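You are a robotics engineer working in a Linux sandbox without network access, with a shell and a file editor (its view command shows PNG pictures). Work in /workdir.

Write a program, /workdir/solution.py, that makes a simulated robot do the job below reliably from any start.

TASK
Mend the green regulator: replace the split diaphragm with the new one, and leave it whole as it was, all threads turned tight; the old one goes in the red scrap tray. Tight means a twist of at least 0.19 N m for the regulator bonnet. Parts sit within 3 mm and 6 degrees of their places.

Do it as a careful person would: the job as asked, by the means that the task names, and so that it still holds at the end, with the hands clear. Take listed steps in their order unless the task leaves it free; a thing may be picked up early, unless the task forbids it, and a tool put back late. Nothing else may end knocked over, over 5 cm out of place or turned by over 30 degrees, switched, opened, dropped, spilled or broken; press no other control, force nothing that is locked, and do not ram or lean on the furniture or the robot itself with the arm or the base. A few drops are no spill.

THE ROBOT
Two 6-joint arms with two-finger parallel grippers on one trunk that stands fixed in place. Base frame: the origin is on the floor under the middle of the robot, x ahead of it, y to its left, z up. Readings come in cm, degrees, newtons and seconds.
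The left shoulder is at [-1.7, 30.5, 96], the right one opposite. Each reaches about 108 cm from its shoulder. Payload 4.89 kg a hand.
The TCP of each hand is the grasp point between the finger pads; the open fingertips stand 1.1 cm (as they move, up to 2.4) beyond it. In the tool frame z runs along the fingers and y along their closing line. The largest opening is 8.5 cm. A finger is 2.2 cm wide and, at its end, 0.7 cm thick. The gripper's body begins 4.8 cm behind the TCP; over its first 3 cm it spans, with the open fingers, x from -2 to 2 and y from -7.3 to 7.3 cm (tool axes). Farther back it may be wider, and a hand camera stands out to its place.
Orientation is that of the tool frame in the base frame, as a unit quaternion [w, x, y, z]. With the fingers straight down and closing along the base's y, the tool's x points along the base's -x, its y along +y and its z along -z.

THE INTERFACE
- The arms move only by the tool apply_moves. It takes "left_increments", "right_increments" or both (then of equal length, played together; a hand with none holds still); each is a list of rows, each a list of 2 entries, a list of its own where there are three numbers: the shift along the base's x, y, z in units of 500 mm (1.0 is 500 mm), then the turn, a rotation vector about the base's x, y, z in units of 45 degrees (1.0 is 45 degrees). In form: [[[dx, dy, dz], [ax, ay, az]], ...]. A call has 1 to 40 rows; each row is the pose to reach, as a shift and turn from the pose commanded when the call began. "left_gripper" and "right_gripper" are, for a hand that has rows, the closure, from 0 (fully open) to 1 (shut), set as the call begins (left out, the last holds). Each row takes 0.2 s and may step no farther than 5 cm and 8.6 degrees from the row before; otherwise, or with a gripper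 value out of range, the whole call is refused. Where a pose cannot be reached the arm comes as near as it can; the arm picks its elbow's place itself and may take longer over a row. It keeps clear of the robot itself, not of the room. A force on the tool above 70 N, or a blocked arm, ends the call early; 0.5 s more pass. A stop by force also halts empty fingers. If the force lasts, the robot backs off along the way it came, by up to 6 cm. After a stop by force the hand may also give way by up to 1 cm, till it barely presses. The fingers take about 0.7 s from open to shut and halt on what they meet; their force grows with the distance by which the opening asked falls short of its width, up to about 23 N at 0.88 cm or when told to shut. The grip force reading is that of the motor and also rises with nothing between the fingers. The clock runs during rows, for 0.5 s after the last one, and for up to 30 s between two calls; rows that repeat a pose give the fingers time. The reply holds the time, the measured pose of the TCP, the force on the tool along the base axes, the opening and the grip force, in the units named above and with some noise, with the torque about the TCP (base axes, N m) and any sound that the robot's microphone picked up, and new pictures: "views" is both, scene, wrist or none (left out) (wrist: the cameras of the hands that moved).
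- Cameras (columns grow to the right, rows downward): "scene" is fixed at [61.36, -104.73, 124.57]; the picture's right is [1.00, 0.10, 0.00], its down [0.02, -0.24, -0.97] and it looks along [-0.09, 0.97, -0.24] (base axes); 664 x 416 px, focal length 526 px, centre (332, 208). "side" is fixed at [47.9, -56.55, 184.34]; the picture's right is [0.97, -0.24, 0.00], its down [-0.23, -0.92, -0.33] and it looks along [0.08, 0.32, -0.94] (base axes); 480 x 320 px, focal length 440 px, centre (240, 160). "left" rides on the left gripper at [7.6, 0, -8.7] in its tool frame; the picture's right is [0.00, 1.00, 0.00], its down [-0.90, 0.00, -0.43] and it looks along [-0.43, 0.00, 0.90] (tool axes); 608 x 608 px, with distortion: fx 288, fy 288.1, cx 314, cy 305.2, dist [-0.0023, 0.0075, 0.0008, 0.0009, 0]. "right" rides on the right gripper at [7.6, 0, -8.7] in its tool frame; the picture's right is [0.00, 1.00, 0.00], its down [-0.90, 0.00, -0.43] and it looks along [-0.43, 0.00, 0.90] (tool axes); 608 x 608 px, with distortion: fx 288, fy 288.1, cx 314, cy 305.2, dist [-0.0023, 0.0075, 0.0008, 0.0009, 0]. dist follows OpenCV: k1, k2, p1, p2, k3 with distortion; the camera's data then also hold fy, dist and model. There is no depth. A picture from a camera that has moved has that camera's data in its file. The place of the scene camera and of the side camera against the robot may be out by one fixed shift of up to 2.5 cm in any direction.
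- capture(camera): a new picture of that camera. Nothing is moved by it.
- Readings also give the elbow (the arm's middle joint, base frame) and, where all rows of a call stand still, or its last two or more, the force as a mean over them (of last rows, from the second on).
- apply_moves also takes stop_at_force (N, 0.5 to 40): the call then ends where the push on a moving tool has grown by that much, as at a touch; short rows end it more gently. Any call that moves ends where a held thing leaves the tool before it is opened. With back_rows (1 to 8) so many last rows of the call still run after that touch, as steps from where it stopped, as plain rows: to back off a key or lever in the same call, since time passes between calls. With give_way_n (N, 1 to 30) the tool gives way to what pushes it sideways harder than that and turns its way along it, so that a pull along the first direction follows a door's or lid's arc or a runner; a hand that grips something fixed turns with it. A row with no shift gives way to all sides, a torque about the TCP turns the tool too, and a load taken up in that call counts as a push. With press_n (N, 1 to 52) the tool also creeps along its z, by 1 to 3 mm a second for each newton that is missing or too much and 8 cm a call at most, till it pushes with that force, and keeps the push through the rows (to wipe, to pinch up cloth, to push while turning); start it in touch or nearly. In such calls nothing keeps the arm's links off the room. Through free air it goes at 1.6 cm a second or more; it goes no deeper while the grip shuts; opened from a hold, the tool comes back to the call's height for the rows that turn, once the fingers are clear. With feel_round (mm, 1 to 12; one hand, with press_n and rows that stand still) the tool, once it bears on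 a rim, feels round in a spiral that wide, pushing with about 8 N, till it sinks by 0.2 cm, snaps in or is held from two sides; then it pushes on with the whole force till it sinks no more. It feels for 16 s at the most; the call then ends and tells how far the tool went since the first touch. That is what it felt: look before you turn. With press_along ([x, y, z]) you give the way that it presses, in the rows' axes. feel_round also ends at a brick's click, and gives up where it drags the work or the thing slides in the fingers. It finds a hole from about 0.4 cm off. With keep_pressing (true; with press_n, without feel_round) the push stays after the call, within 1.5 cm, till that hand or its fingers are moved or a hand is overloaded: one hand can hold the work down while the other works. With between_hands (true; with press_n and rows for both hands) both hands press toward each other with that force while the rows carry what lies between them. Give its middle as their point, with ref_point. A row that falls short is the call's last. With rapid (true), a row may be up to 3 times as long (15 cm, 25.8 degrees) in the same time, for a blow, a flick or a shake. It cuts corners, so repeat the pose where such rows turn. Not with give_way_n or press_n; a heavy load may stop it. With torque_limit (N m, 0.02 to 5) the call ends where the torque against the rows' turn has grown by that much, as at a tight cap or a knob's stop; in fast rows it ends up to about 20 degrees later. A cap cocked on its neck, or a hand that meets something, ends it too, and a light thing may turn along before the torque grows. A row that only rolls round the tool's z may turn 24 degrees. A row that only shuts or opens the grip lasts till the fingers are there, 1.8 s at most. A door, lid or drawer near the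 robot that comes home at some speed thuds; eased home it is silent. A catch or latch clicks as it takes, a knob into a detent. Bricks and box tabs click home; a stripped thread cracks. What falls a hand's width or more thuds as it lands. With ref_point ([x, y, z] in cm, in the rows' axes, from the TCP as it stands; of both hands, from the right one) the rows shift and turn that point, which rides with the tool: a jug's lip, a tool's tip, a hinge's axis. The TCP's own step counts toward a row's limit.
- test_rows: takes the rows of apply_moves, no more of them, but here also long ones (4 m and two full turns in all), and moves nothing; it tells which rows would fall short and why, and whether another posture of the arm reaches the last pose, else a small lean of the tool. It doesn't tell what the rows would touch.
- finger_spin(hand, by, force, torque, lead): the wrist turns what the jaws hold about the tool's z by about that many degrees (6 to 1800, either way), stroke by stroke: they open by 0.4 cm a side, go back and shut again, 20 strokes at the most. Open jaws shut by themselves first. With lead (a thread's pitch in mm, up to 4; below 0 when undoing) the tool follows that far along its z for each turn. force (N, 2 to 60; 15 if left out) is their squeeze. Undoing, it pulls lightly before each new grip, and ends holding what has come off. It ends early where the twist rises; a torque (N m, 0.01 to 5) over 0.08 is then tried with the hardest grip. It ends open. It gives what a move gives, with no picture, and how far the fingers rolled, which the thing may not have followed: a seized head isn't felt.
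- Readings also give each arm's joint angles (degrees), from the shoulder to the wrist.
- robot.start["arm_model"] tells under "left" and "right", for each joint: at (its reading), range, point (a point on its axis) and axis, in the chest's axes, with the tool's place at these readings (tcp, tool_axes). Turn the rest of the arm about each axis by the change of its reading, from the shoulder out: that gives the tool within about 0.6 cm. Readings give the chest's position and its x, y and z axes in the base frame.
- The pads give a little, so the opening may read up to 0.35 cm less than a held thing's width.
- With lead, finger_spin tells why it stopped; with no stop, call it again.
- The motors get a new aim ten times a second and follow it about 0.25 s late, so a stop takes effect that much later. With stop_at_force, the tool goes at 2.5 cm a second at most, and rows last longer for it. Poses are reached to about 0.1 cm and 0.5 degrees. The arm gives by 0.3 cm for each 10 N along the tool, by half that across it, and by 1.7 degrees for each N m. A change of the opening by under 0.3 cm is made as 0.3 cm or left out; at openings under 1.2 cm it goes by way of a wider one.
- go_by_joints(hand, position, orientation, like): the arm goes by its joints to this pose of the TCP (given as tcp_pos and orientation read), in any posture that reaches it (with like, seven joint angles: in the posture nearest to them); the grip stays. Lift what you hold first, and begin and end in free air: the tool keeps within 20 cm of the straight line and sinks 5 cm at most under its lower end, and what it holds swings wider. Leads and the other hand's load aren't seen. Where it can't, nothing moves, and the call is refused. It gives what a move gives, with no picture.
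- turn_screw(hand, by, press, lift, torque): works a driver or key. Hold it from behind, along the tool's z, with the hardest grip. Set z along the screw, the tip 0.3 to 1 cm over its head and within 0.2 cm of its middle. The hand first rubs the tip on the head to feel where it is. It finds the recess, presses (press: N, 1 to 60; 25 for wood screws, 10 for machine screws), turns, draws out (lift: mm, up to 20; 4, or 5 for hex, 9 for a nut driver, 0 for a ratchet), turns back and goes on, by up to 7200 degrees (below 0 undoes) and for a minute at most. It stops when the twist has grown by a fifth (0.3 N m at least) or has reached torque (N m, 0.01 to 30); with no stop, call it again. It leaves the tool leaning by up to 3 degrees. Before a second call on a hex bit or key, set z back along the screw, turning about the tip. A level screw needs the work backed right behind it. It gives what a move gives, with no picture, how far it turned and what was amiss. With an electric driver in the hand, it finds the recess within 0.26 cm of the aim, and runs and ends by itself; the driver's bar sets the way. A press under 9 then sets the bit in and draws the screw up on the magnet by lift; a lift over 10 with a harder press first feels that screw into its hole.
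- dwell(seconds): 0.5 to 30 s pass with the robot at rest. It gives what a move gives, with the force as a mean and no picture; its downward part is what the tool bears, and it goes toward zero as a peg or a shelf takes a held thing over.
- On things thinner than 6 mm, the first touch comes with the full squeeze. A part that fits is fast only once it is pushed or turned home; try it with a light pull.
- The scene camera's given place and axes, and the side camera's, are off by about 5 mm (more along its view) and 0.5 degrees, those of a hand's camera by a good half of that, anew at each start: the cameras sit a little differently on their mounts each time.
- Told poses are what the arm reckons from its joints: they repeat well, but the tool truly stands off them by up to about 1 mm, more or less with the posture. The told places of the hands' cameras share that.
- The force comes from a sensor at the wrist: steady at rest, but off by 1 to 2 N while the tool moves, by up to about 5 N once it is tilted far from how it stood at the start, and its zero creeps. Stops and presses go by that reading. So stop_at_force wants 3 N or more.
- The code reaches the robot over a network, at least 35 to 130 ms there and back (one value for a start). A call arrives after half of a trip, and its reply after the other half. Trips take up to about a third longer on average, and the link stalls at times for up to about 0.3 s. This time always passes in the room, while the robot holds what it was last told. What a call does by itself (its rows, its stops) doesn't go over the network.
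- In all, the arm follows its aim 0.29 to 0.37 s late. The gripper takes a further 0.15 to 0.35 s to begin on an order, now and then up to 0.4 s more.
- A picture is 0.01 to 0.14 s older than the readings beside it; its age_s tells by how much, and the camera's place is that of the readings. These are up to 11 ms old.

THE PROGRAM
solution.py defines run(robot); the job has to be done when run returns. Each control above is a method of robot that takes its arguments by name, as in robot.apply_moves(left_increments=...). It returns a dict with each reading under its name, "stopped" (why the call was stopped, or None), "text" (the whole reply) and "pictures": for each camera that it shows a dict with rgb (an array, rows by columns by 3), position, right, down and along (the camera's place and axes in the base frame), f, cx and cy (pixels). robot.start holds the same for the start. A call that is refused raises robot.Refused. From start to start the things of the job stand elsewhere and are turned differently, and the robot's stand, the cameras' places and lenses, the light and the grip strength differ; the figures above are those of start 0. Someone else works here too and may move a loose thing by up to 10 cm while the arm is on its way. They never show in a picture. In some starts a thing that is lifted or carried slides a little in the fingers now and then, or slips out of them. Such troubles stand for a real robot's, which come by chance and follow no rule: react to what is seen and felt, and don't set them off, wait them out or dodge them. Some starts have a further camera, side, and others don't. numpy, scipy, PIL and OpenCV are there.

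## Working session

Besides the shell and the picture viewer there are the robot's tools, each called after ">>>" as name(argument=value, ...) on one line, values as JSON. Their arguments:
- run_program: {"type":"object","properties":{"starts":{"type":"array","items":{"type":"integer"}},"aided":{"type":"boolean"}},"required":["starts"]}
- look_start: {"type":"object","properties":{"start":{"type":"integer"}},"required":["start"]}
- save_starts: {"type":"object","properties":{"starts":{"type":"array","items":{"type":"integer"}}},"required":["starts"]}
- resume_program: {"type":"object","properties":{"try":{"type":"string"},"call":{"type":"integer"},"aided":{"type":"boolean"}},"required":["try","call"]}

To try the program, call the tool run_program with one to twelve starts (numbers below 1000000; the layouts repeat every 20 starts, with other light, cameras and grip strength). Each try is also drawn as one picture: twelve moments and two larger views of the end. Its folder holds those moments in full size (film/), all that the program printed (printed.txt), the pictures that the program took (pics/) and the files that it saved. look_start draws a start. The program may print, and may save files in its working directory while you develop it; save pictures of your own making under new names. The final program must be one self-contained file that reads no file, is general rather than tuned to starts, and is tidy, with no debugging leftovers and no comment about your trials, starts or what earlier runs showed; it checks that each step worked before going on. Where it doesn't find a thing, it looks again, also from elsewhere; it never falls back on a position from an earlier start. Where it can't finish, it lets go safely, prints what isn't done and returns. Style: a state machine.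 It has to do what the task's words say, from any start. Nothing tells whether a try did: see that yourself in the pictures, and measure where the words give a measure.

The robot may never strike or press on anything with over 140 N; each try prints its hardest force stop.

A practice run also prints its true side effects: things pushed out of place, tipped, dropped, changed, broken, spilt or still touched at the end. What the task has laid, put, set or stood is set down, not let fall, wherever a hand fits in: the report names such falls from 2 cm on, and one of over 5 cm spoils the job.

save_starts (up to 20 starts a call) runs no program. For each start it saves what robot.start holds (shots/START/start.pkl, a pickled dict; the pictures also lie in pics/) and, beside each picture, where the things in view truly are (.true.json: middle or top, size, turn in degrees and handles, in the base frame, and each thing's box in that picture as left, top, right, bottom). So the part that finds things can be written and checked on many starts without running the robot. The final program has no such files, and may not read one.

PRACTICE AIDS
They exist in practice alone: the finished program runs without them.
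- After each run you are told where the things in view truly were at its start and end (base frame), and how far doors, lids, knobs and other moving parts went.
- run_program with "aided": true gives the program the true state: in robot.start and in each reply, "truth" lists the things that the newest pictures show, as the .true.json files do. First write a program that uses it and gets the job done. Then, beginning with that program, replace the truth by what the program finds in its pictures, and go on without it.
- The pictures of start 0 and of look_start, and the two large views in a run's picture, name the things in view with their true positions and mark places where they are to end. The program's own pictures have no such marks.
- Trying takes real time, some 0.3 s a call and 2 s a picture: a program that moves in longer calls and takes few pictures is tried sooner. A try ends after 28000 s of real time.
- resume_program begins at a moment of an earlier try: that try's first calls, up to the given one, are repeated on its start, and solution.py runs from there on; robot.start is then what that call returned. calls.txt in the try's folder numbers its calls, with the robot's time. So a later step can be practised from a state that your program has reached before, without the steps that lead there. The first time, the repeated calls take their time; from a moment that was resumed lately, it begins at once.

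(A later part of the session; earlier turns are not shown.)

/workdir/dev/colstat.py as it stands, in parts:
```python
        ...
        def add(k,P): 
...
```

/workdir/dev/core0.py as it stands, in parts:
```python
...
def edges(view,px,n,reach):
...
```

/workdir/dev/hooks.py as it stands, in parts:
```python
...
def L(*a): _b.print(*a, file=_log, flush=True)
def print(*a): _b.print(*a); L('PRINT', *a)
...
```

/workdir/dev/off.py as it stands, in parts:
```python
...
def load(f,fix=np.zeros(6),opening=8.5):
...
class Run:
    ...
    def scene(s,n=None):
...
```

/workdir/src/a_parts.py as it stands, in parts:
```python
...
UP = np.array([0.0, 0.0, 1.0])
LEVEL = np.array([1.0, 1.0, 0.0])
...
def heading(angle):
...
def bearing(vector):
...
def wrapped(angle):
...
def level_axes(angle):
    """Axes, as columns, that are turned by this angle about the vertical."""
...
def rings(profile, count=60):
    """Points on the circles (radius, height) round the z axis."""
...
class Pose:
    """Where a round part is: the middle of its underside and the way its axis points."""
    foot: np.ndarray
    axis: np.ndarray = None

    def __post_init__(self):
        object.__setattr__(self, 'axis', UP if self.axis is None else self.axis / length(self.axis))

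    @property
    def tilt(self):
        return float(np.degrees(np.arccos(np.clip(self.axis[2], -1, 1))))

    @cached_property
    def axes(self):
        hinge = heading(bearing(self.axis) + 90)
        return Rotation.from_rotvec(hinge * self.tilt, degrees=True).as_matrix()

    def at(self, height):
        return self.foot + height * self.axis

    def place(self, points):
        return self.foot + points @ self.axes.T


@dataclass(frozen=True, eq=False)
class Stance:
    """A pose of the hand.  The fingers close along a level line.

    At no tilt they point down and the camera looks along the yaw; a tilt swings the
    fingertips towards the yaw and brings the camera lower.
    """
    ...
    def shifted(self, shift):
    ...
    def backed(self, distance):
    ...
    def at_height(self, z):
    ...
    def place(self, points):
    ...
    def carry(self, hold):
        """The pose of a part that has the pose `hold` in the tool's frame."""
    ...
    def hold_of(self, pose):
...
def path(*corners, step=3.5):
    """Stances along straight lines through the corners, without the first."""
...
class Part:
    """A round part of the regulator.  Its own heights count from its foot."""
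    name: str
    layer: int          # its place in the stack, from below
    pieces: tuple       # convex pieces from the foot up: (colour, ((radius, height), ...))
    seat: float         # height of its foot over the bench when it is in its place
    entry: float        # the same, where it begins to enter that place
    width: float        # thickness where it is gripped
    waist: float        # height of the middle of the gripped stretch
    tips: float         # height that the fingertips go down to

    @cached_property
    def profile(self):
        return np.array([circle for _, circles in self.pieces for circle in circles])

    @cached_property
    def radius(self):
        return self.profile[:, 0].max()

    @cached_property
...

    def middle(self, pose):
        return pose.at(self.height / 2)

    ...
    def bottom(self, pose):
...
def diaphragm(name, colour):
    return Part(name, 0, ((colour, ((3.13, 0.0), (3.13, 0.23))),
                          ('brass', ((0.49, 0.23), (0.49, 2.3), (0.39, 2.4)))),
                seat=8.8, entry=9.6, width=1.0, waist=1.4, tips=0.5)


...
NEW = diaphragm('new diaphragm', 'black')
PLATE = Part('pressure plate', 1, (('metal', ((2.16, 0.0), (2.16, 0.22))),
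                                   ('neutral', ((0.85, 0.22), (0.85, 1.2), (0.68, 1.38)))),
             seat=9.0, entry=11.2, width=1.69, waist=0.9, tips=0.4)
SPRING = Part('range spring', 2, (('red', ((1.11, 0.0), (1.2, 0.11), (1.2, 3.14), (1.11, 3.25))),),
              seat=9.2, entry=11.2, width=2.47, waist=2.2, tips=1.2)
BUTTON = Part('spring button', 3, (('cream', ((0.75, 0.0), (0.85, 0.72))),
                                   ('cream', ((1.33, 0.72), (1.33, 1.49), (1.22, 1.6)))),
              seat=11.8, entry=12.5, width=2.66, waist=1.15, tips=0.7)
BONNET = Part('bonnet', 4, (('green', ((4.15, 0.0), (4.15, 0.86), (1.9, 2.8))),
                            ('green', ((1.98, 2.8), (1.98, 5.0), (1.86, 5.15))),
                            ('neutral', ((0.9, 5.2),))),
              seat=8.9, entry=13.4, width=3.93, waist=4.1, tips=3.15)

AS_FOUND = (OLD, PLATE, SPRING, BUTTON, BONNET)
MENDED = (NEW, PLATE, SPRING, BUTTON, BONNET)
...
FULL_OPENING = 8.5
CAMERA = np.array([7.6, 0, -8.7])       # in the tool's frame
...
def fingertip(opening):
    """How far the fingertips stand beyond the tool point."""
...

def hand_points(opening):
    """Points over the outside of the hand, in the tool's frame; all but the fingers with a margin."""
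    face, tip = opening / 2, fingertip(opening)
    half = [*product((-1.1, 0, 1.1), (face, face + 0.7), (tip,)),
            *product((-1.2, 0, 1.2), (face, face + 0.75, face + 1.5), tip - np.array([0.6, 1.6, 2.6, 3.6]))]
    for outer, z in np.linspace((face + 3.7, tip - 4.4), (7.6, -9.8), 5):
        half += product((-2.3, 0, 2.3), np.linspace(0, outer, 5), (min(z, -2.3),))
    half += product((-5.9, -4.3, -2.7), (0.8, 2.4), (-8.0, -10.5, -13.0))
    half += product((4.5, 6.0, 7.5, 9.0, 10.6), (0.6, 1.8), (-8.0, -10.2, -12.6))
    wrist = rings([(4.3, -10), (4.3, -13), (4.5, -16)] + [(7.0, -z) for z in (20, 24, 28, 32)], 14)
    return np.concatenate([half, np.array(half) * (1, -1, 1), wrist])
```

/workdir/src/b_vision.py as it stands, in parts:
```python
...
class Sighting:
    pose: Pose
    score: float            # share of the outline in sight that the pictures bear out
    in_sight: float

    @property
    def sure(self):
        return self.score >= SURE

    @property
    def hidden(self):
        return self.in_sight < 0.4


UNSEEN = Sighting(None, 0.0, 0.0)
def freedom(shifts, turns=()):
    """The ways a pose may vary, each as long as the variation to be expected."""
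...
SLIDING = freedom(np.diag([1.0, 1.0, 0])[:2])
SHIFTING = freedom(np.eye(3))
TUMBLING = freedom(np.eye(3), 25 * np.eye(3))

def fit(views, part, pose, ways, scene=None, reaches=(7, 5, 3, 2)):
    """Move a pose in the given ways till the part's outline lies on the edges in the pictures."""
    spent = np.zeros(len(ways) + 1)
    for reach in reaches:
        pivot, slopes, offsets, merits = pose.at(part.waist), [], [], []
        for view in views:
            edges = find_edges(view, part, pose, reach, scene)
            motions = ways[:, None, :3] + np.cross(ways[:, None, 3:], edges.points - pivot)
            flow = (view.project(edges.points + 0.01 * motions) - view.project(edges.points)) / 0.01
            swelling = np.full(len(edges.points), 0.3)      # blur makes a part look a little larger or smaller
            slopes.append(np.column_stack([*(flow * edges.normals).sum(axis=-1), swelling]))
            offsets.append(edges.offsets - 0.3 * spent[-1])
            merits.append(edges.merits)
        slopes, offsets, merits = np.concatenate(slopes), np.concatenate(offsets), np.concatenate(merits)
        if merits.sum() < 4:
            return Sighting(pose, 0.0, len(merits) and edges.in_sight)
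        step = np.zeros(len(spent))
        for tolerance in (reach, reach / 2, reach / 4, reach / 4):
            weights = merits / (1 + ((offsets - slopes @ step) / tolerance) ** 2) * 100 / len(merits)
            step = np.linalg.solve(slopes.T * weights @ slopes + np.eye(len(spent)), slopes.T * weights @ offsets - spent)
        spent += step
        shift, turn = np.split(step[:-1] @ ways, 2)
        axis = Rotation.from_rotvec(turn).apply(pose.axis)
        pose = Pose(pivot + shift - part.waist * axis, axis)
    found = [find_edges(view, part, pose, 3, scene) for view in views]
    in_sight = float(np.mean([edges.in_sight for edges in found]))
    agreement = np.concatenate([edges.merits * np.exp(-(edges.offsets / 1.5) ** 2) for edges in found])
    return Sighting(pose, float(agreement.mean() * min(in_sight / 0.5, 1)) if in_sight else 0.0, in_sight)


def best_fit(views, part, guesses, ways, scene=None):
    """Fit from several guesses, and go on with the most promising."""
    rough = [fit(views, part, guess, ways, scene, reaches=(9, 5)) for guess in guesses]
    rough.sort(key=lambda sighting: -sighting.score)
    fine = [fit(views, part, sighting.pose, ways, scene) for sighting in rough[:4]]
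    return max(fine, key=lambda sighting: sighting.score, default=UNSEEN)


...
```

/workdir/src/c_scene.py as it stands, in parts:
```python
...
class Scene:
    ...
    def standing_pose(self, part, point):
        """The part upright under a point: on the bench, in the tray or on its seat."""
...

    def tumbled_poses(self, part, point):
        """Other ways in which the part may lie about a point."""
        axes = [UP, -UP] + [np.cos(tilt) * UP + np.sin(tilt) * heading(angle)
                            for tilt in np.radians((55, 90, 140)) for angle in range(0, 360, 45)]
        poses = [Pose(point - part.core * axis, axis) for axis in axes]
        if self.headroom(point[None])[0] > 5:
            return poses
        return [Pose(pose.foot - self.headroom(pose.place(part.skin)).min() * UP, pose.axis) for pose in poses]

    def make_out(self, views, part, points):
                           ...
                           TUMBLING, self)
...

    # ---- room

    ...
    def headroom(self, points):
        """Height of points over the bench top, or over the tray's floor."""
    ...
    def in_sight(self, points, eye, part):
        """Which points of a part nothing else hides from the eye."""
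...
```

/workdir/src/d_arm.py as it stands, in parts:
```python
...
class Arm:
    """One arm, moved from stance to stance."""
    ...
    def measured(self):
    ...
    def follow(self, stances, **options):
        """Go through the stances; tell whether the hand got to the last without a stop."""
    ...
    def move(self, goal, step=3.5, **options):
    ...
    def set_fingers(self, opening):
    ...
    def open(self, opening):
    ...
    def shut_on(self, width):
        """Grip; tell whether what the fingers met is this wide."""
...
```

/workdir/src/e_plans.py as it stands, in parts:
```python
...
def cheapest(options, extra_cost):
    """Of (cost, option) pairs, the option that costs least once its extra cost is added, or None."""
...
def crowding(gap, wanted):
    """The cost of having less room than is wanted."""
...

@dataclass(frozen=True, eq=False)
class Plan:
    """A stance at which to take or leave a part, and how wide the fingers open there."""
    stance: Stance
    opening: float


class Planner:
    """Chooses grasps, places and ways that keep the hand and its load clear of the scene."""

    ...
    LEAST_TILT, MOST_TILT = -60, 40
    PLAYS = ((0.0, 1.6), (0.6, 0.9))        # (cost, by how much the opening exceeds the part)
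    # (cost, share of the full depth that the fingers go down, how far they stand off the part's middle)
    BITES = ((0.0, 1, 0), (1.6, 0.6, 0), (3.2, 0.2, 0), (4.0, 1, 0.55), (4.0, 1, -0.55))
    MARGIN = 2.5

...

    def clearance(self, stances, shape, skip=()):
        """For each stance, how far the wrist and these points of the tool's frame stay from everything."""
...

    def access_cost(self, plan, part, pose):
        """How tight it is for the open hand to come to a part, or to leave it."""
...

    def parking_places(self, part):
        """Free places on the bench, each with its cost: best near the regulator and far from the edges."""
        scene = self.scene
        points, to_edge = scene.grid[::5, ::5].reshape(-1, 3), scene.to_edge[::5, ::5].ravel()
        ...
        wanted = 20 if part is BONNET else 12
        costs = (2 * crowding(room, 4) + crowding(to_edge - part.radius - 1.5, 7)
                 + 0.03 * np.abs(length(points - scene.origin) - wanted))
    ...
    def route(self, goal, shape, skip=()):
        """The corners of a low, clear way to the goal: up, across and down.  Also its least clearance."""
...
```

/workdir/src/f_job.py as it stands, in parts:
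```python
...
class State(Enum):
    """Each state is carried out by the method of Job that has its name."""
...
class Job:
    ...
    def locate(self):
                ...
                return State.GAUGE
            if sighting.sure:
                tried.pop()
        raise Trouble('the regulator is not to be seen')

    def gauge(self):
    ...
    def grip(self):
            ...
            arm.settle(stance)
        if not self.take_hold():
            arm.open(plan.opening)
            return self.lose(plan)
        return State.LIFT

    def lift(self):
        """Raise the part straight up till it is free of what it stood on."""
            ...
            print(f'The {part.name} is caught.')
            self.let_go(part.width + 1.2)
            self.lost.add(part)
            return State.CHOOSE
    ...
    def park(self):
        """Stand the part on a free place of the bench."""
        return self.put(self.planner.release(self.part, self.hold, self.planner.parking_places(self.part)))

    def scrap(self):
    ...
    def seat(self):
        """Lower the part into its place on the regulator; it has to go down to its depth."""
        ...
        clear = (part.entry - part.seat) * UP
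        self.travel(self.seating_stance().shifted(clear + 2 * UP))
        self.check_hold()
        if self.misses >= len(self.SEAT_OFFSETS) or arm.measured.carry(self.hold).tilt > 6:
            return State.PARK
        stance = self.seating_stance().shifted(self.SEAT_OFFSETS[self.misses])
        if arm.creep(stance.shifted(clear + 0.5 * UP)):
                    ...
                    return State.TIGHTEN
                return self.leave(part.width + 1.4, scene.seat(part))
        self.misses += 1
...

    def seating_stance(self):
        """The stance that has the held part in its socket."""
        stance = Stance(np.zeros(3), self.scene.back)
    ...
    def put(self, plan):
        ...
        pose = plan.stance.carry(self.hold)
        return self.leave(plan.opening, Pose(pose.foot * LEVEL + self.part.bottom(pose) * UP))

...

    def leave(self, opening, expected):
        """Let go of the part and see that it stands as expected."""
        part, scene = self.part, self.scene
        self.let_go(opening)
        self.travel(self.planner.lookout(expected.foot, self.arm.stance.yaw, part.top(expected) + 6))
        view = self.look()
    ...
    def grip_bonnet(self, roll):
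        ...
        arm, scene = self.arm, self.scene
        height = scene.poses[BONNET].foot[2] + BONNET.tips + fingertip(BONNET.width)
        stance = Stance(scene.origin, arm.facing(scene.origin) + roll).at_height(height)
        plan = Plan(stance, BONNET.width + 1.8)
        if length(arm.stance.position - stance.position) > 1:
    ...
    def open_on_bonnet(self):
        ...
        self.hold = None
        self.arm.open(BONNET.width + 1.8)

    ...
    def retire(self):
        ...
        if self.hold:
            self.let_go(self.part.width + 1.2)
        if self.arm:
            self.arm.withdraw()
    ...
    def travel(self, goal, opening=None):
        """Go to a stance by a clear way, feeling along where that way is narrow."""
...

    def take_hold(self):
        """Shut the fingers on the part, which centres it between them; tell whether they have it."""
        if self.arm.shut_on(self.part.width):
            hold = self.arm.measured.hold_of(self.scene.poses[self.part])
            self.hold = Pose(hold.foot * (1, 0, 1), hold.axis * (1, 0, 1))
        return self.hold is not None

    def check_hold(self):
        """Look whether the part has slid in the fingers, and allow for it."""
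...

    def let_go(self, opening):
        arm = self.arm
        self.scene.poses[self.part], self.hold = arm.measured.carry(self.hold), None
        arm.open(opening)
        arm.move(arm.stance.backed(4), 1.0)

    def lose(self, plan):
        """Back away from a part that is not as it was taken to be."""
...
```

```bash
cd /workdir && cp -r src /tmp/src_016 && python - <<'EOF'
def sub(f, a, b):
    s=open(f).read(); assert s.count(a)==1,(f,a,s.count(a)); open(f,'w').write(s.replace(a,b))
A,B,C,D,E,F=['src/'+n for n in ('a_parts.py','b_vision.py','c_scene.py','d_arm.py','e_plans.py','f_job.py')]
# ---- parts
sub(A,'''    tips: float         # height that the fingertips go down to
''','''    tips: float         # height that the fingertips go down to
    rests: tuple        # the tilts at which it can lie when it has fallen over
''')
sub(A,'''    def middle(self, pose):
''','''    @cached_property
    def solid(self):
        """Points all through it."""
        circles = []
        for _, piece in self.pieces:
            radii, heights = np.array(piece).T
            for height in np.linspace(heights[0], heights[-1], 2 + int(2 * np.ptp(heights))):
                circles += [(radius, height) for radius in np.arange(np.interp(height, heights, radii), 0, -0.5)]
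        return rings(circles, 32)

    @cached_property
    def zones(self):
        """Where it can be gripped: (cost, thickness, height, how far the fingertips go beyond that)."""
        usual, rim = (0.0, self.width, self.waist, self.waist - self.tips), (3.0, 2 * self.radius, self.core, 0.9)
        return [usual, rim] if self.width + 1 < 2 * self.radius < FULL_OPENING - 1 else [usual]

    def middle(self, pose):
''')
sub(A,"width=1.0, waist=1.4, tips=0.5)","width=1.0, waist=1.4, tips=0.5, rests=(142,))")
sub(A,"width=1.69, waist=0.9, tips=0.4)","width=1.69, waist=0.9, tips=0.4, rests=(142, 180))")
sub(A,"width=2.47, waist=2.2, tips=1.2)","width=2.47, waist=2.2, tips=1.2, rests=(90,))")
sub(A,"width=2.66, waist=1.15, tips=0.7)","width=2.66, waist=1.15, tips=0.7, rests=(51, 90, 180))")
sub(A,"width=3.93, waist=4.1, tips=3.15)","width=3.93, waist=4.1, tips=3.15, rests=(118, 180))")
sub(A,'''def hand_points(opening):
''','''def slides_between_fingers(points, width):
    """Whether the fingers can slide over these points of the tool's frame and shut to this width."""
    x, y, z = np.abs(points[:, 0]), np.abs(points[:, 1]), points[:, 2] - fingertip(width)
    at_pads = (x < 1.15) & (y > width / 2 + 0.15) & (z < 0.05)
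    at_links = (x < 2.3) & (z < -4.4)
    return not (at_pads | at_links).any()


def hand_points(opening):
''')
# ---- vision
sub(B,'''SHIFTING = freedom(np.eye(3))
''','''SWIVELLING = freedom(np.diag([1.0, 1.0, 0])[:2], [25 * UP])
SHIFTING = freedom(np.eye(3))
''')
sub(B,'''def best_fit(views, part, guesses, ways, scene=None):
    """Fit from several guesses, and go on with the most promising."""
    rough = [fit(views, part, guess, ways, scene, reaches=(9, 5)) for guess in guesses]
    rough.sort(key=lambda sighting: -sighting.score)
    fine = [fit(views, part, sighting.pose, ways, scene) for sighting in rough[:4]]
    return max(fine, key=lambda sighting: sighting.score, default=UNSEEN)
''','''def best_fit(views, part, guesses, ways, scene=None, possible=lambda pose: True):
    """Fit from several guesses, and go on with the most promising."""
    def ranked(sightings):
        return sorted((sighting for sighting in sightings if possible(sighting.pose)), key=lambda sighting: -sighting.score)

    rough = ranked(fit(views, part, guess, ways, scene, reaches=(9, 5)) for guess in guesses)
    fine = ranked(fit(views, part, sighting.pose, ways, scene) for sighting in rough[:4])
    return fine[0] if fine else UNSEEN
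''')
# ---- scene
s=open(C).read(); i=s.index('    def tumbled_poses'); j=s.index('    # ---- room')
s=s[:i]+'''    def tipped_poses(self, part, point, tilts):
        """The part about a point, tipped this far to all sides; resting on the bench, if that is near."""
        axes = [np.cos(np.radians(tilt)) * UP + np.sin(np.radians(tilt)) * heading(angle)
                for tilt in tilts for angle in (range(0, 360, 30) if tilt % 180 else [0])]
        poses = [Pose(point - part.core * axis, axis) for axis in axes]
        if self.headroom(point[None])[0] > 5:
            return poses
        return [Pose(pose.foot - self.headroom(pose.place(part.skin)).min() * UP, pose.axis) for pose in poses]

    def make_out(self, views, part, points):
        """How the part lies near one of these points: the plainest of the ways that the views bear out."""
        def is_propped(pose):
            skin = pose.place(part.skin)
            return self.headroom(skin).min() > -0.3 and self.gap(skin, skip=[part]).min() < 0.6

        low = [point for point in points if self.headroom(point[None])[0] <= 5]
        hemmed_in = [point for point in points if self.gap(point[None], skip=[part])[0] < part.radius + 1.5]
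        standing = [self.standing_pose(part, point) for point in points]
        lying = [pose for point in low for pose in self.tipped_poses(part, point, part.rests)]
        propped = [pose for point in hemmed_in for pose in self.tipped_poses(part, point, (0, 45, 90, 140, 180))]
        sightings = [best_fit(views, part, standing, SLIDING, self), best_fit(views, part, lying, SWIVELLING, self),
                     best_fit(views, part, propped, TUMBLING, self, is_propped)]
        enough = min(max(sighting.score for sighting in sightings) - 0.1, 0.8)
        return next(sighting for sighting in sightings if sighting.score > enough)

'''+s[j:]
open(C,'w').write(s)
# ---- plans
s=open(E).read(); i=s.index('    def access_cost'); j=s.index('    def parking_places')
s=s[:i]+'''    def access_cost(self, plan, part):
        """How tight it is for the open hand to come to a part, or to leave it."""
        stances = [plan.stance.backed(distance) for distance in (0, 1, 2, 3.5, 6, 9)]
        shape = hand_points(plan.opening)
        if not all(map(self.arm.reaches, stances[:4])) or self.scene.headroom(plan.stance.place(shape)).min() < 0.15:
            return np.inf
        return crowding(self.clearance(stances, shape, skip=[part]).min(), 1.3)

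    def approaches(self, pose):
        """(cost, yaw, tilt) for the hand to take a part: best along its axis, else so that the wrist can right it."""
        yaws = [self.scene.back + turn for turn in self.TURNS]
        if 5 < pose.tilt < 175:
            yaws += [bearing(pose.axis) + 180 * half_turns for half_turns in range(-2, 3)]
        for yaw in yaws:
            ahead, aside, up = pose.axis @ level_axes(yaw)
            lean, skew = np.degrees(np.arctan2(ahead, up)), np.degrees(np.arcsin(abs(aside)))
            tilts = {*range(self.LEAST_TILT, self.MOST_TILT + 1, 10), np.clip(-lean, self.LEAST_TILT, self.MOST_TILT)}
            for tilt in tilts if skew < 16 else ():
                righted = tilt + lean
                left_over = abs(righted - np.clip(righted, self.LEAST_TILT + 5, self.MOST_TILT - 5))
                cost = (skew + left_over) / 8 + 2 * (abs(righted) > 4) + (tilt / 50) ** 2 + (righted / 150) ** 2
                yield cost + abs(yaw - self.scene.back) / 300, yaw, tilt

    def grasp(self, part, failed_yaws):
        """A plan to take a part, if there is one."""
        pose, options = self.scene.poses[part], []
        for (cost, yaw, tilt), (zone_cost, width, height, depth) in product(self.approaches(pose), part.zones):
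            cost += zone_cost + sum(abs(wrapped(yaw - other)) < 40 for other in failed_yaws) / 2
            centred = Stance(pose.at(height), yaw, tilt).backed(fingertip(width))
            for (narrowness, play), (shallowness, bite, aside) in product(self.PLAYS, self.BITES):
                stance = centred.shifted(centred.axes @ (aside, 0, bite * depth))
                options.append((cost + narrowness + shallowness, Plan(stance, width, play)))
        solid, girdle = pose.place(part.solid), pose.place(part.skin * (1, 1, 0.5) + part.height / 2 * UP)

        def extra_cost(plan):
            if not slides_between_fingers((solid - plan.stance.position) @ plan.stance.axes, plan.width):
                return np.inf
            hidden = 1 - self.scene.in_sight(girdle, plan.stance.place(CAMERA), part).mean()
            return self.access_cost(plan, part) + 2 * hidden

        return cheapest(options, extra_cost)

    def release(self, part, hold, places):
        """A plan to stand a held part, as upright as may be, on one of the (cost, point) places."""
        upright, options = np.degrees(np.arctan2(-hold.axis[0], -hold.axis[2])), []
        nearest = np.clip(upright, self.LEAST_TILT, self.MOST_TILT)
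        for turn, lean in product(self.TURNS[::2], (0, -10, 10, -20, 20)):
            stance = Stance(np.zeros(3), self.scene.back + turn, nearest + lean)
            pose = stance.carry(hold)
            underside = pose.foot * LEVEL + part.bottom(pose) * UP
            options += [(cost + abs(turn) / 300 + abs(stance.tilt - upright) / 4 + narrowness,
                         Plan(stance.shifted(point - underside), self.arm.grip_width, play))
                        for (cost, point), (narrowness, play) in product(places, self.PLAYS)]
        return cheapest(options, lambda plan: self.access_cost(plan, part))

'''+s[j:]
open(E,'w').write(s)
sub(E,'''    """A stance at which to take or leave a part, and how wide the fingers open there."""
    stance: Stance
    opening: float
''','''    """A stance at which to take or leave a part."""
    stance: Stance
    width: float        # of the part between the fingers
    play: float         # how much wider the fingers open

    @property
    def opening(self):
        return self.width + self.play
''')
sub(E,"PLAYS = ((0.0, 1.6), (0.6, 0.9))        # (cost, by how much the opening exceeds the part)","PLAYS = ((0.0, 1.6), (0.6, 0.9))        # (cost, play)")
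# ---- job
sub(F,'''        if not self.take_hold():
            arm.open(plan.opening)
            return self.lose(plan)
        return State.LIFT
''','''        return State.LIFT if self.take_hold(plan) else State.CHOOSE
''')
sub(F,'''        if not self.take_hold():
            arm.open(plan.opening)
            self.lose(plan)
        return self.hold is not None

    def open_on''','''        return self.take_hold(plan)

    def open_on''')
sub(F,'''    def take_hold(self):
        """Shut the fingers on the part, which centres it between them; tell whether they have it."""
        if self.arm.shut_on(self.part.width):
            hold = self.arm.measured.hold_of(self.scene.poses[self.part])
            self.hold = Pose(hold.foot * (1, 0, 1), hold.axis * (1, 0, 1))
        return self.hold is not None
''','''    def take_hold(self, plan):
        """Shut the fingers on the part, which centres it between them; tell whether they have it."""
        if self.arm.shut_on(plan.width):
            hold = self.arm.measured.hold_of(self.scene.poses[self.part])
            self.hold = Pose(hold.foot * (1, 0, 1), hold.axis * (1, 0, 1))
        else:
            self.arm.open(plan.opening)
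            self.lose(plan)
        return self.hold is not None
''')
sub(F,"plan = Plan(stance, BONNET.width + 1.8)","plan = Plan(stance, BONNET.width, 1.8)")
sub(F,'''            self.let_go(part.width + 1.2)
''','''            self.let_go()
''')
sub(F,"            self.let_go(self.part.width + 1.2)\n","            self.let_go()\n")
sub(F,"return self.leave(part.width + 1.4, scene.seat(part))","return self.leave(1.4, scene.seat(part))")
sub(F,"return self.leave(plan.opening, Pose(","return self.leave(plan.play, Pose(")
sub(F,"    def leave(self, opening, expected):","    def leave(self, play, expected):")
sub(F,"        self.let_go(opening)\n","        self.let_go(play)\n")
sub(F,'''    def let_go(self, opening):
        arm = self.arm
        self.scene.poses[self.part], self.hold = arm.measured.carry(self.hold), None
        arm.open(opening)
''','''    def let_go(self, play=1.2):
        arm = self.arm
        self.scene.poses[self.part], self.hold = arm.measured.carry(self.hold), None
        arm.open(arm.grip_width + play)
''')
sub(F,'''        self.travel(self.seating_stance().shifted(clear + 2 * UP))
        self.check_hold()
        if self.misses >= len(self.SEAT_OFFSETS) or arm.measured.carry(self.hold).tilt > 6:
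            return State.PARK
''','''        if self.held_straight():
            self.travel(self.seating_stance().shifted(clear + 2 * UP))
            self.check_hold()
        if self.misses >= len(self.SEAT_OFFSETS) or not self.held_straight():
            return State.PARK
''')
sub(F,'''    def seating_stance(self):
''','''    def held_straight(self):
        return self.hold.tilt > 174

    def seating_stance(self):
''')
EOF
cat > dev/inject.py <<'EOF'

# ================= practice only: let parts fall, to exercise the recovery
_MODE = 'MODE'; _done = set(); _rng = [None]
_travel = Job.travel
def _dropping_travel(self, goal, opening=None):
    arm = self.arm
    if _rng[0] is None: _rng[0] = np.random.default_rng(int(self.robot.start['pictures']['scene']['rgb'].sum()))
    rng = _rng[0]; key = (self.part and self.part.name, self.errand)
    if self.hold and key not in _done:
        _done.add(key)
        if _MODE == 'route':
            shape = np.concatenate([hand_points(arm.width), self.hold.place(self.part.skin)])
            corners, gap = self.planner.route(goal, shape, skip=[self.part])
            way = path(arm.stance, *corners, step=1.5)
            arm.follow(way[:rng.integers(1, len(way) + 1)])
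        elif _MODE == 'tilt' and (self.errand is not State.PARK):
            spot = self.planner.parking_places(BONNET)[0][1]
            st = Stance(spot + rng.uniform(7, 12) * UP, self.scene.back + rng.uniform(-20, 20), rng.choice([-75, -60, -50, 50]))
            _travel(self, st.at_height(st.position[2] + 10)); _travel(self, st)
        else:
            return _travel(self, goal, opening)
        L('INJECT', self.part.name, arm.measured.carry(self.hold).foot - self.scene.origin, round(arm.stance.tilt))
        self.scene.poses[self.part] = self.scene.poses[self.part]
        w = arm.grip_width; arm.set_fingers(min(w + 1.5, 8.5))
        if _MODE == 'tilt': arm.move(arm.stance.shifted(10 * UP)); arm.move(replace(arm.stance, tilt=0))
        arm.set_fingers(0)
        raise Dropped
    return _travel(self, goal, opening)
Job.travel = _dropping_travel
EOF
cat > dev/build.sh <<'EOF'
#!/bin/bash
cd /workdir; cat src/[a-f]_*.py > solution.py; [ "$1" = clean ] || cat dev/hooks.py >> solution.py
case "$1" in route|tilt) sed "s/'MODE'/'$1'/" dev/inject.py >> solution.py;; esac
python -m py_compile solution.py && wc -l solution.py; rm -rf __pycache__
EOF
cat > dev/t15.py <<'EOF'
from off import *
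rng=np.random.default_rng(0)
for s in (20,25):
    r=Run(f'015_start{s}'); st=pickle.load(open(f'/workdir/shots/{s-20}/start.pkl','rb'))
    class R: start=st
    arm=Arm(R,r.L[-1]['hand'])
    n=next(l['n'] for l in r.L if l['part']=='new diaphragm' and l['scene'])
    sc=r.scene(n); pl=Planner(arm,sc)
    for part in (NEW,PLATE,SPRING,BUTTON,BONNET):
        p0=sc.poses[part]
        for tilt in (0,)+part.rests:
            out=[]; t=time.time()
            for pose in sc.tipped_poses(part,p0.at(part.core),[tilt])[::2]:
                sc.poses[part]=pose; p=pl.grasp(part,[])
                if p is None: out.append('NONE'); continue
                hold=p.stance.hold_of(pose); arm.grip_width=p.width
                q=pl.release(part,hold,pl.parking_places(part))
                out.append(f'{p.stance.yaw:.0f}/{p.stance.tilt:.0f}/w{p.width:.1f}->'+(f'{q.stance.tilt:.0f}:{q.stance.carry(hold).tilt:.0f}' if q else 'NOREL'))
            print(s,part.name[:9],tilt,' '.join(out),f'{time.time()-t:.0f}s',flush=True)
        sc.poses[part]=p0
EOF
cd dev && python t15.py
```

```text
20 new diaph 0 45/0/w1.0->0:0 0s
20 new diaph 142 0/-30/w6.3->50:62 -120/20/w6.3->-60:62 -45/40/w6.3->-60:44 0/40/w6.3->-60:42 60/40/w6.3->-60:42 120/30/w6.3->-60:52 5s
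20 pressure  0 75/0/w1.7->0:0 0s
20 pressure  142 -15/-20/w4.3->40:83 -105/20/w4.3->-60:63 -60/20/w4.3->-60:62 -15/0/w4.3->-60:83 75/40/w4.3->-60:44 120/30/w4.3->-60:52 11s
20 pressure  180 105/30/w4.3->-60:90 1s
20 range spr 0 15/0/w2.5->0:0 0s
20 range spr 90 0/0/w2.5->50:40 -120/-30/w2.5->-60:60 -60/30/w2.5->-60:0 0/30/w2.5->-60:0 60/20/w2.5->-60:10 120/-10/w2.5->-70:30 6s
20 spring bu 0 45/0/w2.7->0:0 0s
20 spring bu 51 0/-10/w2.7->40:1 60/-10/w2.7->40:1 -60/0/w2.7->-41:10 0/10/w2.7->-41:0 60/0/w2.7->-41:10 120/0/w2.7->-41:10 3s
20 spring bu 90 0/-10/w2.7->40:40 60/-10/w2.7->40:40 -45/20/w2.7->-60:18 0/40/w2.7->-40:10 45/40/w2.7->-50:15 120/0/w2.7->-60:30 10s
20 spring bu 180 135/0/w2.7->-60:120 5s
20 bonnet 0 45/0/w3.9->0:0 0s
20 bonnet 118 0/-20/w3.9->60:38 60/-20/w3.9->60:38 -60/30/w3.9->-80:8 0/40/w3.9->-70:8 60/40/w3.9->-70:8 120/40/w3.9->-70:8 3s
20 bonnet 180 NONE 0s
25 new diaph 0 45/0/w1.0->0:0 0s
25 new diaph 142 0/-10/w6.3->50:82 -120/20/w6.3->-60:62 -60/0/w6.3->-70:72 15/40/w6.3->-60:44 60/40/w6.3->-60:42 120/20/w6.3->-60:62 9s
25 pressure  0 45/0/w1.7->0:0 0s
25 pressure  142 0/-10/w4.3->40:92 60/-60/w4.3->40:42 -60/40/w4.3->-60:42 0/40/w4.3->-60:42 60/40/w4.3->-60:42 135/10/w4.3->-60:73 8s
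25 pressure  180 -105/30/w4.3->-60:90 1s
25 range spr 0 45/0/w2.5->0:0 0s
25 range spr 90 0/0/w2.5->50:40 -120/20/w2.5->-60:10 -60/20/w2.5->-60:10 0/30/w2.5->-60:0 60/30/w2.5->-60:0 120/0/w2.5->-60:30 5s
25 spring bu 0 30/0/w2.7->0:0 0s
25 spring bu 51 0/-10/w2.7->40:1 60/-10/w2.7->40:1 -60/0/w2.7->-61:10 0/10/w2.7->-41:0 60/0/w2.7->-61:10 120/0/w2.7->-61:10 3s
25 spring bu 90 0/-10/w2.7->40:40 60/-10/w2.7->40:40 -45/30/w2.7->-60:15 0/20/w2.7->-60:10 60/10/w2.7->-60:20 120/0/w2.7->-60:30 8s
25 spring bu 180 105/0/w2.7->-60:120 3s
25 bonnet 0 45/0/w3.9->0:0 0s
25 bonnet 118 0/-20/w3.9->60:38 -105/20/w3.9->-80:23 -60/40/w3.9->-70:8 0/30/w3.9->-80:8 60/40/w3.9->-70:8 120/30/w3.9->-80:8 3s
25 bonnet 180 NONE 0s
```

```bash
cd /workdir && python - <<'EOF'
def sub(f, a, b):
    s=open(f).read(); assert s.count(a)==1,(f,a,s.count(a)); open(f,'w').write(s.replace(a,b))
A,B,C,D,E,F=['src/'+n for n in ('a_parts.py','b_vision.py','c_scene.py','d_arm.py','e_plans.py','f_job.py')]
sub(A,'''@dataclass(frozen=True, eq=False)
class Part:''','''@dataclass(frozen=True)
class Zone:
    """A stretch of a part by which the fingers can take it."""
    width: float
    height: float
    depth: float        # how far the fingertips go beyond that height


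@dataclass(frozen=True, eq=False)
class Part:''')
sub(A,'''    width: float        # thickness where it is gripped
    waist: float        # height of the middle of the gripped stretch
    tips: float         # height that the fingertips go down to
''','''    zones: tuple        # where it is gripped; the second is for when it lies upside down
''')
s=open(A).read(); i=s.index('    @cached_property\n    def zones'); j=s.index('    def middle(')
open(A,'w').write(s[:i]+s[j:])
sub(A,"width=1.0, waist=1.4, tips=0.5,","zones=(Zone(1.0, 1.4, 0.9), Zone(6.26, 0.12, 0.9)),")
sub(A,"width=1.69, waist=0.9, tips=0.4,","zones=(Zone(1.69, 0.9, 0.5), Zone(4.32, 0.11, 0.7)),")
sub(A,"width=2.47, waist=2.2, tips=1.2,","zones=(Zone(2.47, 2.2, 1.0),),")
sub(A,"width=2.66, waist=1.15, tips=0.7,","zones=(Zone(2.66, 1.15, 0.45), Zone(2.66, 0.85, 0.25)),")
sub(A,"width=3.93, waist=4.1, tips=3.15,","zones=(Zone(3.93, 4.1, 0.95), Zone(8.3, 0.43, 0.9)),")
sub(A,'''AS_FOUND = ''','''KNOB = BONNET.zones[0]

AS_FOUND = ''')
s=open(A).read().replace("rests=(118, 180))\n\nKNOB","rests=(118, 180))\nKNOB"); open(A,'w').write(s)
sub(B,"pose.at(part.waist), [], [], []","pose.at(part.core), [], [], []")
sub(B,"pivot + shift - part.waist * axis","pivot + shift - part.core * axis")
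sub(E,'''        for (cost, yaw, tilt), (zone_cost, width, height, depth) in product(self.approaches(pose), part.zones):
            cost += zone_cost + sum(abs(wrapped(yaw - other)) < 40 for other in failed_yaws) / 2
            centred = Stance(pose.at(height), yaw, tilt).backed(fingertip(width))
            for (narrowness, play), (shallowness, bite, aside) in product(self.PLAYS, self.BITES):
                stance = centred.shifted(centred.axes @ (aside, 0, bite * depth))
                options.append((cost + narrowness + shallowness, Plan(stance, width, play)))
''','''        zones = part.zones if pose.tilt > 100 else part.zones[:1]
        for (cost, yaw, tilt), zone in product(self.approaches(pose), zones):
            cost += zones.index(zone) + sum(abs(wrapped(yaw - other)) < 40 for other in failed_yaws) / 2
            centred = Stance(pose.at(zone.height), yaw, tilt).backed(fingertip(zone.width))
            for (narrowness, play), (shallowness, bite, aside) in product(self.PLAYS, self.BITES):
                stance = centred.shifted(centred.axes @ (aside, 0, bite * zone.depth))
                options.append((cost + narrowness + shallowness, Plan(stance, zone.width, play)))
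''')
sub(E,"(3.2, 0.2, 0), (4.0, 1, 0.55), (4.0, 1, -0.55))","(3.2, 0.2, 0), (2.8, 1, 0.55), (2.8, 1, -0.55))")
sub(E,"cost = (skew + left_over) / 8 +","cost = (skew + left_over) / 6 +")
sub(E,"        return self.width + self.play\n","        return min(self.width + self.play, FULL_OPENING)\n")
sub(F,"scene.poses[BONNET].foot[2] + BONNET.tips + fingertip(BONNET.width)","scene.poses[BONNET].foot[2] + KNOB.height - KNOB.depth + fingertip(KNOB.width)")
sub(F,"Plan(stance, BONNET.width, 1.8)","Plan(stance, KNOB.width, 1.8)")
sub(F,"self.arm.open(BONNET.width + 1.8)","self.arm.open(KNOB.width + 1.8)")
sub(F,"arm.open(arm.grip_width + play)","arm.open(min(arm.grip_width + play, FULL_OPENING))")
sub(F,'''                if sighting.sure:
                    scene.poses[part] = sighting.pose
                    self.lost.discard(part)
''','''                if sighting.sure:
                    scene.poses[part] = scene.handier_end(part, sighting.pose)
                    self.lost.discard(part)
''')
sub(C,'''    # ---- room
''','''    def handier_end(self, part, pose):
        """The spring is alike at both ends: take as its top the one that points up or to the front."""
        if part is SPRING and pose.axis @ (3 * UP - self.axes[:, 1]) < 0:
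            return Pose(pose.at(part.height), -pose.axis)
        return pose

    # ---- room
''')
EOF
grep -n "\.waist\|\.tips\|part\.width\|BONNET\.width" src/*.py dev/hooks.py; cd dev && sed -i 's/for part in (NEW,PLATE,SPRING,BUTTON,BONNET)/for part in (PLATE,BUTTON,BONNET)/' t15.py && python t15.py
```

```text
20 pressure  0 75/0/w1.7->0:0 0s
20 pressure  142 -15/-20/w4.3->40:83 -105/20/w4.3->-60:63 -60/20/w4.3->-60:62 -15/10/w4.3->-60:73 60/40/w4.3->-60:42 120/30/w4.3->-60:52 11s
20 pressure  180 105/40/w4.3->-60:80 1s
20 spring bu 0 45/0/w2.7->0:0 0s
20 spring bu 51 0/-10/w2.7->40:1 60/-10/w2.7->40:1 -60/0/w2.7->-41:10 0/10/w2.7->-41:0 60/0/w2.7->-41:10 120/0/w2.7->-41:10 3s
20 spring bu 90 0/-10/w2.7->40:40 60/-10/w2.7->40:40 -60/20/w2.7->-60:10 0/40/w2.7->-40:10 45/40/w2.7->-50:15 120/0/w2.7->-60:30 8s
20 spring bu 180 165/10/w2.7->-60:110 5s
20 bonnet 0 45/0/w3.9->0:0 0s
20 bonnet 118 165/40/w8.3->-60:23 -105/30/w8.3->-60:31 -60/30/w3.9->-80:8 0/40/w3.9->-70:8 60/40/w3.9->-70:8 120/40/w3.9->-70:8 4s
20 bonnet 180 105/40/w8.3->-70:70 0s
25 pressure  0 45/0/w1.7->0:0 0s
25 pressure  142 0/-10/w4.3->40:92 60/-60/w4.3->40:42 -60/40/w4.3->-60:42 0/40/w4.3->-60:42 60/40/w4.3->-60:42 120/0/w4.3->-60:82 9s
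25 pressure  180 -105/40/w4.3->-60:80 1s
25 spring bu 0 30/0/w2.7->0:0 0s
25 spring bu 51 0/-10/w2.7->40:1 60/-10/w2.7->40:1 -60/0/w2.7->-61:10 0/10/w2.7->-41:0 60/0/w2.7->-61:10 120/0/w2.7->-61:10 3s
25 spring bu 90 0/-10/w2.7->40:40 60/-10/w2.7->40:40 -45/30/w2.7->-60:15 0/30/w2.7->-50:10 60/40/w2.7->-60:10 120/0/w2.7->-60:30 8s
25 spring bu 180 105/0/w2.7->-60:120 5s
25 bonnet 0 45/0/w3.9->0:0 0s
25 bonnet 118 0/-30/w8.3->50:38 -105/30/w8.3->-60:31 -60/40/w3.9->-70:8 0/30/w3.9->-80:8 60/40/w3.9->-70:8 120/30/w3.9->-80:8 4s
25 bonnet 180 105/40/w8.3->-70:70 0s
```

```bash
cd /workdir && python - <<'EOF'
def sub(f, a, b):
    s=open(f).read(); assert s.count(a)==1,(f,a,s.count(a)); open(f,'w').write(s.replace(a,b))
A,B,C,D,E,F=['src/'+n for n in ('a_parts.py','b_vision.py','c_scene.py','d_arm.py','e_plans.py','f_job.py')]
sub(E,'''    def parking_places(self, part):
        """Free places on the bench, each with its cost: best near the regulator and far from the edges."""
''','''    def parking_places(self, part, elbow_room):
        """Free places on the bench, each with its cost: best near the regulator and far from the edges."""
''')
sub(E,"2 * crowding(room, 4)","2 * crowding(room, elbow_room)")
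sub(F,'''        return self.put(self.planner.release(self.part, self.hold, self.planner.parking_places(self.part)))
''','''        places = self.planner.parking_places(self.part, 4 if self.held_straight() else 12)
        return self.put(self.planner.release(self.part, self.hold, places))
''')
sub('dev/inject.py',"parking_places(BONNET)","parking_places(BONNET, 8)")
EOF
cat > dev/t15.py <<'EOF'
from off import *
# simulate regrasp chains
TOPPLE={NEW:[(72,0),(181,142)],PLATE:[(76,0),(160,142),(181,180)],SPRING:[(30,0),(181,90)],BUTTON:[(33,0),(72,51),(110,90),(181,180)],BONNET:[(62,0),(150,118),(181,180)]}
for s in (20,25,22,27):
    r=Run(f'015_start{s}'); st=pickle.load(open(f'/workdir/shots/{s-20}/start.pkl','rb'))
    class R: start=st
    arm=Arm(R,r.L[-1]['hand'])
    n=next(l['n'] for l in r.L if l['part']=='new diaphragm' and l['scene'])
    sc=r.scene(n); pl=Planner(arm,sc)
    for part in (NEW,PLATE,SPRING,BUTTON,BONNET):
        p0=sc.poses[part]; out=[]
        for tilt in part.rests[-1:]:
            for pose in sc.tipped_poses(part,p0.at(part.core),[tilt])[1::4]:
                chain=[]
                for k in range(6):
                    pose=sc.handier_end(part,pose); sc.poses[part]=pose; p=pl.grasp(part,[])
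                    if p is None: chain.append('NONE'); break
                    hold=p.stance.hold_of(pose); hold=Pose(hold.foot*(1,0,1),hold.axis*(1,0,1)); arm.grip_width=p.width
                    q=pl.release(part,hold,pl.parking_places(part,12))
                    if q is None: chain.append('NOREL'); break
                    e=q.stance.carry(hold); rest=next(b for a,b in TOPPLE[part] if e.tilt<a); chain.append(f'{e.tilt:.0f}')
                    if rest==0: break
                    ax=np.cos(np.radians(rest))*UP+np.sin(np.radians(rest))*heading(bearing(e.axis)); pose=Pose(e.at(part.core)-part.core*ax,ax)
                    pose=Pose(pose.foot+(sc.origin[2]-part.bottom(pose))*UP,ax)
                out.append('>'.join(chain))
        print(s,part.name[:9],' | '.join(out),flush=True)
        sc.poses[part]=p0
EOF
cd dev && time python t15.py
```

```text
20 new diaph 62 | 42 | 42
20 pressure  
20 range spr 30>30 | 0 | 0
20 spring bu 
20 bonnet 
25 new diaph 63 | 62 | 42
25 pressure  
25 range spr 0 | 0 | 0
25 spring bu 
25 bonnet 
22 new diaph 72>62 | 42 | 42
22 pressure  
22 range spr 0 | 30>50>0 | 0
22 spring bu 
22 bonnet 
27 new diaph 82>82>82>82>82>82 | 42 | 43
27 pressure  
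27 range spr 0 | 10 | 0
27 spring bu 
27 bonnet 
real	0m28.402s
user	0m28.400s
sys	0m0.156s
```

```bash
cd /workdir && python - <<'EOF'
def sub(f, a, b):
    s=open(f).read(); assert s.count(a)==1,(f,a,s.count(a)); open(f,'w').write(s.replace(a,b))
A,B,C,D,E,F=['src/'+n for n in ('a_parts.py','b_vision.py','c_scene.py','d_arm.py','e_plans.py','f_job.py')]
sub(E,'''            options += [(cost + abs(turn) / 300 + abs(stance.tilt - upright) / 4 + narrowness,
                         Plan(stance.shifted(point - underside), self.arm.grip_width, play))
                        for (cost, point), (narrowness, play) in product(places, self.PLAYS)]
''','''            # a part that falls over towards the back is hard to take up again
            cost = abs(turn) / 300 + abs(stance.tilt - upright) / 4 + 6 * max(pose.axis @ self.scene.axes[:, 1], 0) ** 2
            options += [(cost + place_cost + narrowness, Plan(stance.shifted(point - underside), self.arm.grip_width, play))
                        for (place_cost, point), (narrowness, play) in product(places, self.PLAYS)]
''')
EOF
cd dev; sed -i 's/for tilt in part.rests\[-1:\]:/for tilt in [t for t in part.rests if t>100 or part is SPRING]:/; s/\[1::4\]:/[(tilt<180)::4]:/' t15.py; time python t15.py
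```

```text
20 new diaph 62 | 42 | 42
20 pressure  72 | 63 | 42 | 80>102>102>102>102>102
20 range spr 30>30 | 0 | 0
20 spring bu 110>130>130>130>130>130
20 bonnet 48 | 8 | 8 | 70>8
25 new diaph 63 | 62 | 42
25 pressure  92>72 | 42 | 62 | 80>43
25 range spr 0 | 0 | 0
25 spring bu 120>100>40>11
25 bonnet 48 | 8 | 8 | 70>8
22 new diaph 72>43 | 42 | 42
22 pressure  92>73 | 42 | 43 | 90>73
22 range spr 0 | 30>50>50>50>50>50 | 0
22 spring bu 100>60>21
22 bonnet 48 | 8 | 8 | 80>8
27 new diaph 82>42 | 42 | 43
27 pressure  73 | 42 | 63 | 90>82>82>82>82>82
27 range spr 0 | 10 | 0
27 spring bu 90>10
27 bonnet 48 | 8 | 8 | 70>8
real	2m32.234s
user	2m32.263s
sys	0m0.112s
```

```bash
cd /workdir && python - <<'EOF'
def sub(f, a, b):
    s=open(f).read(); assert s.count(a)==1,(f,a,s.count(a)); open(f,'w').write(s.replace(a,b))
A,B,C,D,E,F=['src/'+n for n in ('a_parts.py','b_vision.py','c_scene.py','d_arm.py','e_plans.py','f_job.py')]
sub(E,'''            # a part that falls over towards the back is hard to take up again
            cost = abs(turn) / 300 + abs(stance.tilt - upright) / 4 + 6 * max(pose.axis @ self.scene.axes[:, 1], 0) ** 2
''','''            cost = abs(turn) / 300 + abs(stance.tilt - upright) / 4
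''')
sub(E,'''        return cheapest(options, lambda plan: self.access_cost(plan, part))
''','''
        def extra_cost(plan):
            cost, pose = self.access_cost(plan, part), plan.stance.carry(hold)
            return cost + self.righting_cost(plan, part, pose) if np.isfinite(cost) and pose.tilt > part.topple else cost

        return cheapest(options, extra_cost)

    def righting_cost(self, plan, part, pose):
        """How tight it will be to take a part up again, from the side of its top, once it has fallen over."""
        stances = [Stance(pose.at(part.core), bearing(pose.axis) + 180 * half_turns,
                          self.MOST_TILT if half_turns % 2 else self.LEAST_TILT + 10).backed(fingertip(0) + 1)
                   for half_turns in range(-2, 3)]
        return min(8, *(self.access_cost(replace(plan, stance=stance), part) for stance in stances))
''')
sub(A,'''    @cached_property
    def piece_points''','''    @cached_property
    def topple(self):
        """A tilt from which it may no longer fall back on its foot."""
        return np.degrees(np.arctan2(self.profile[0, 0], max(self.core, self.height / 2)))

    @cached_property
    def piece_points''')
EOF
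cd dev; time python t15.py
```

```text
20 new diaph 62 | 42 | 42
20 pressure  72 | 63 | 42 | 80>42
20 range spr 30>30 | 0 | 0
20 spring bu 110>100>10
20 bonnet 48 | 8 | 8 | 70>8
25 new diaph 63 | 62 | 42
25 pressure  92>42 | 42 | 62 | 80>42
25 range spr 0 | 0 | 0
25 spring bu 120>100>10
25 bonnet 48 | 8 | 8 | 70>8
22 new diaph 72>42 | 42 | 42
22 pressure  92>52 | 42 | 43 | 90>52
22 range spr 0 | 30>50>0 | 0
22 spring bu 100>10
22 bonnet 48 | 8 | 8 | 80>8
27 new diaph 82>42 | 42 | 43
27 pressure  73 | 42 | 63 | 90>42
27 range spr 0 | 10 | 0
27 spring bu 90>10
27 bonnet 48 | 8 | 8 | 70>8
real	2m1.320s
user	2m0.882s
sys	0m0.159s
```

```bash
cd /workdir && dev/build.sh route
```

```text
1764 solution.py
```

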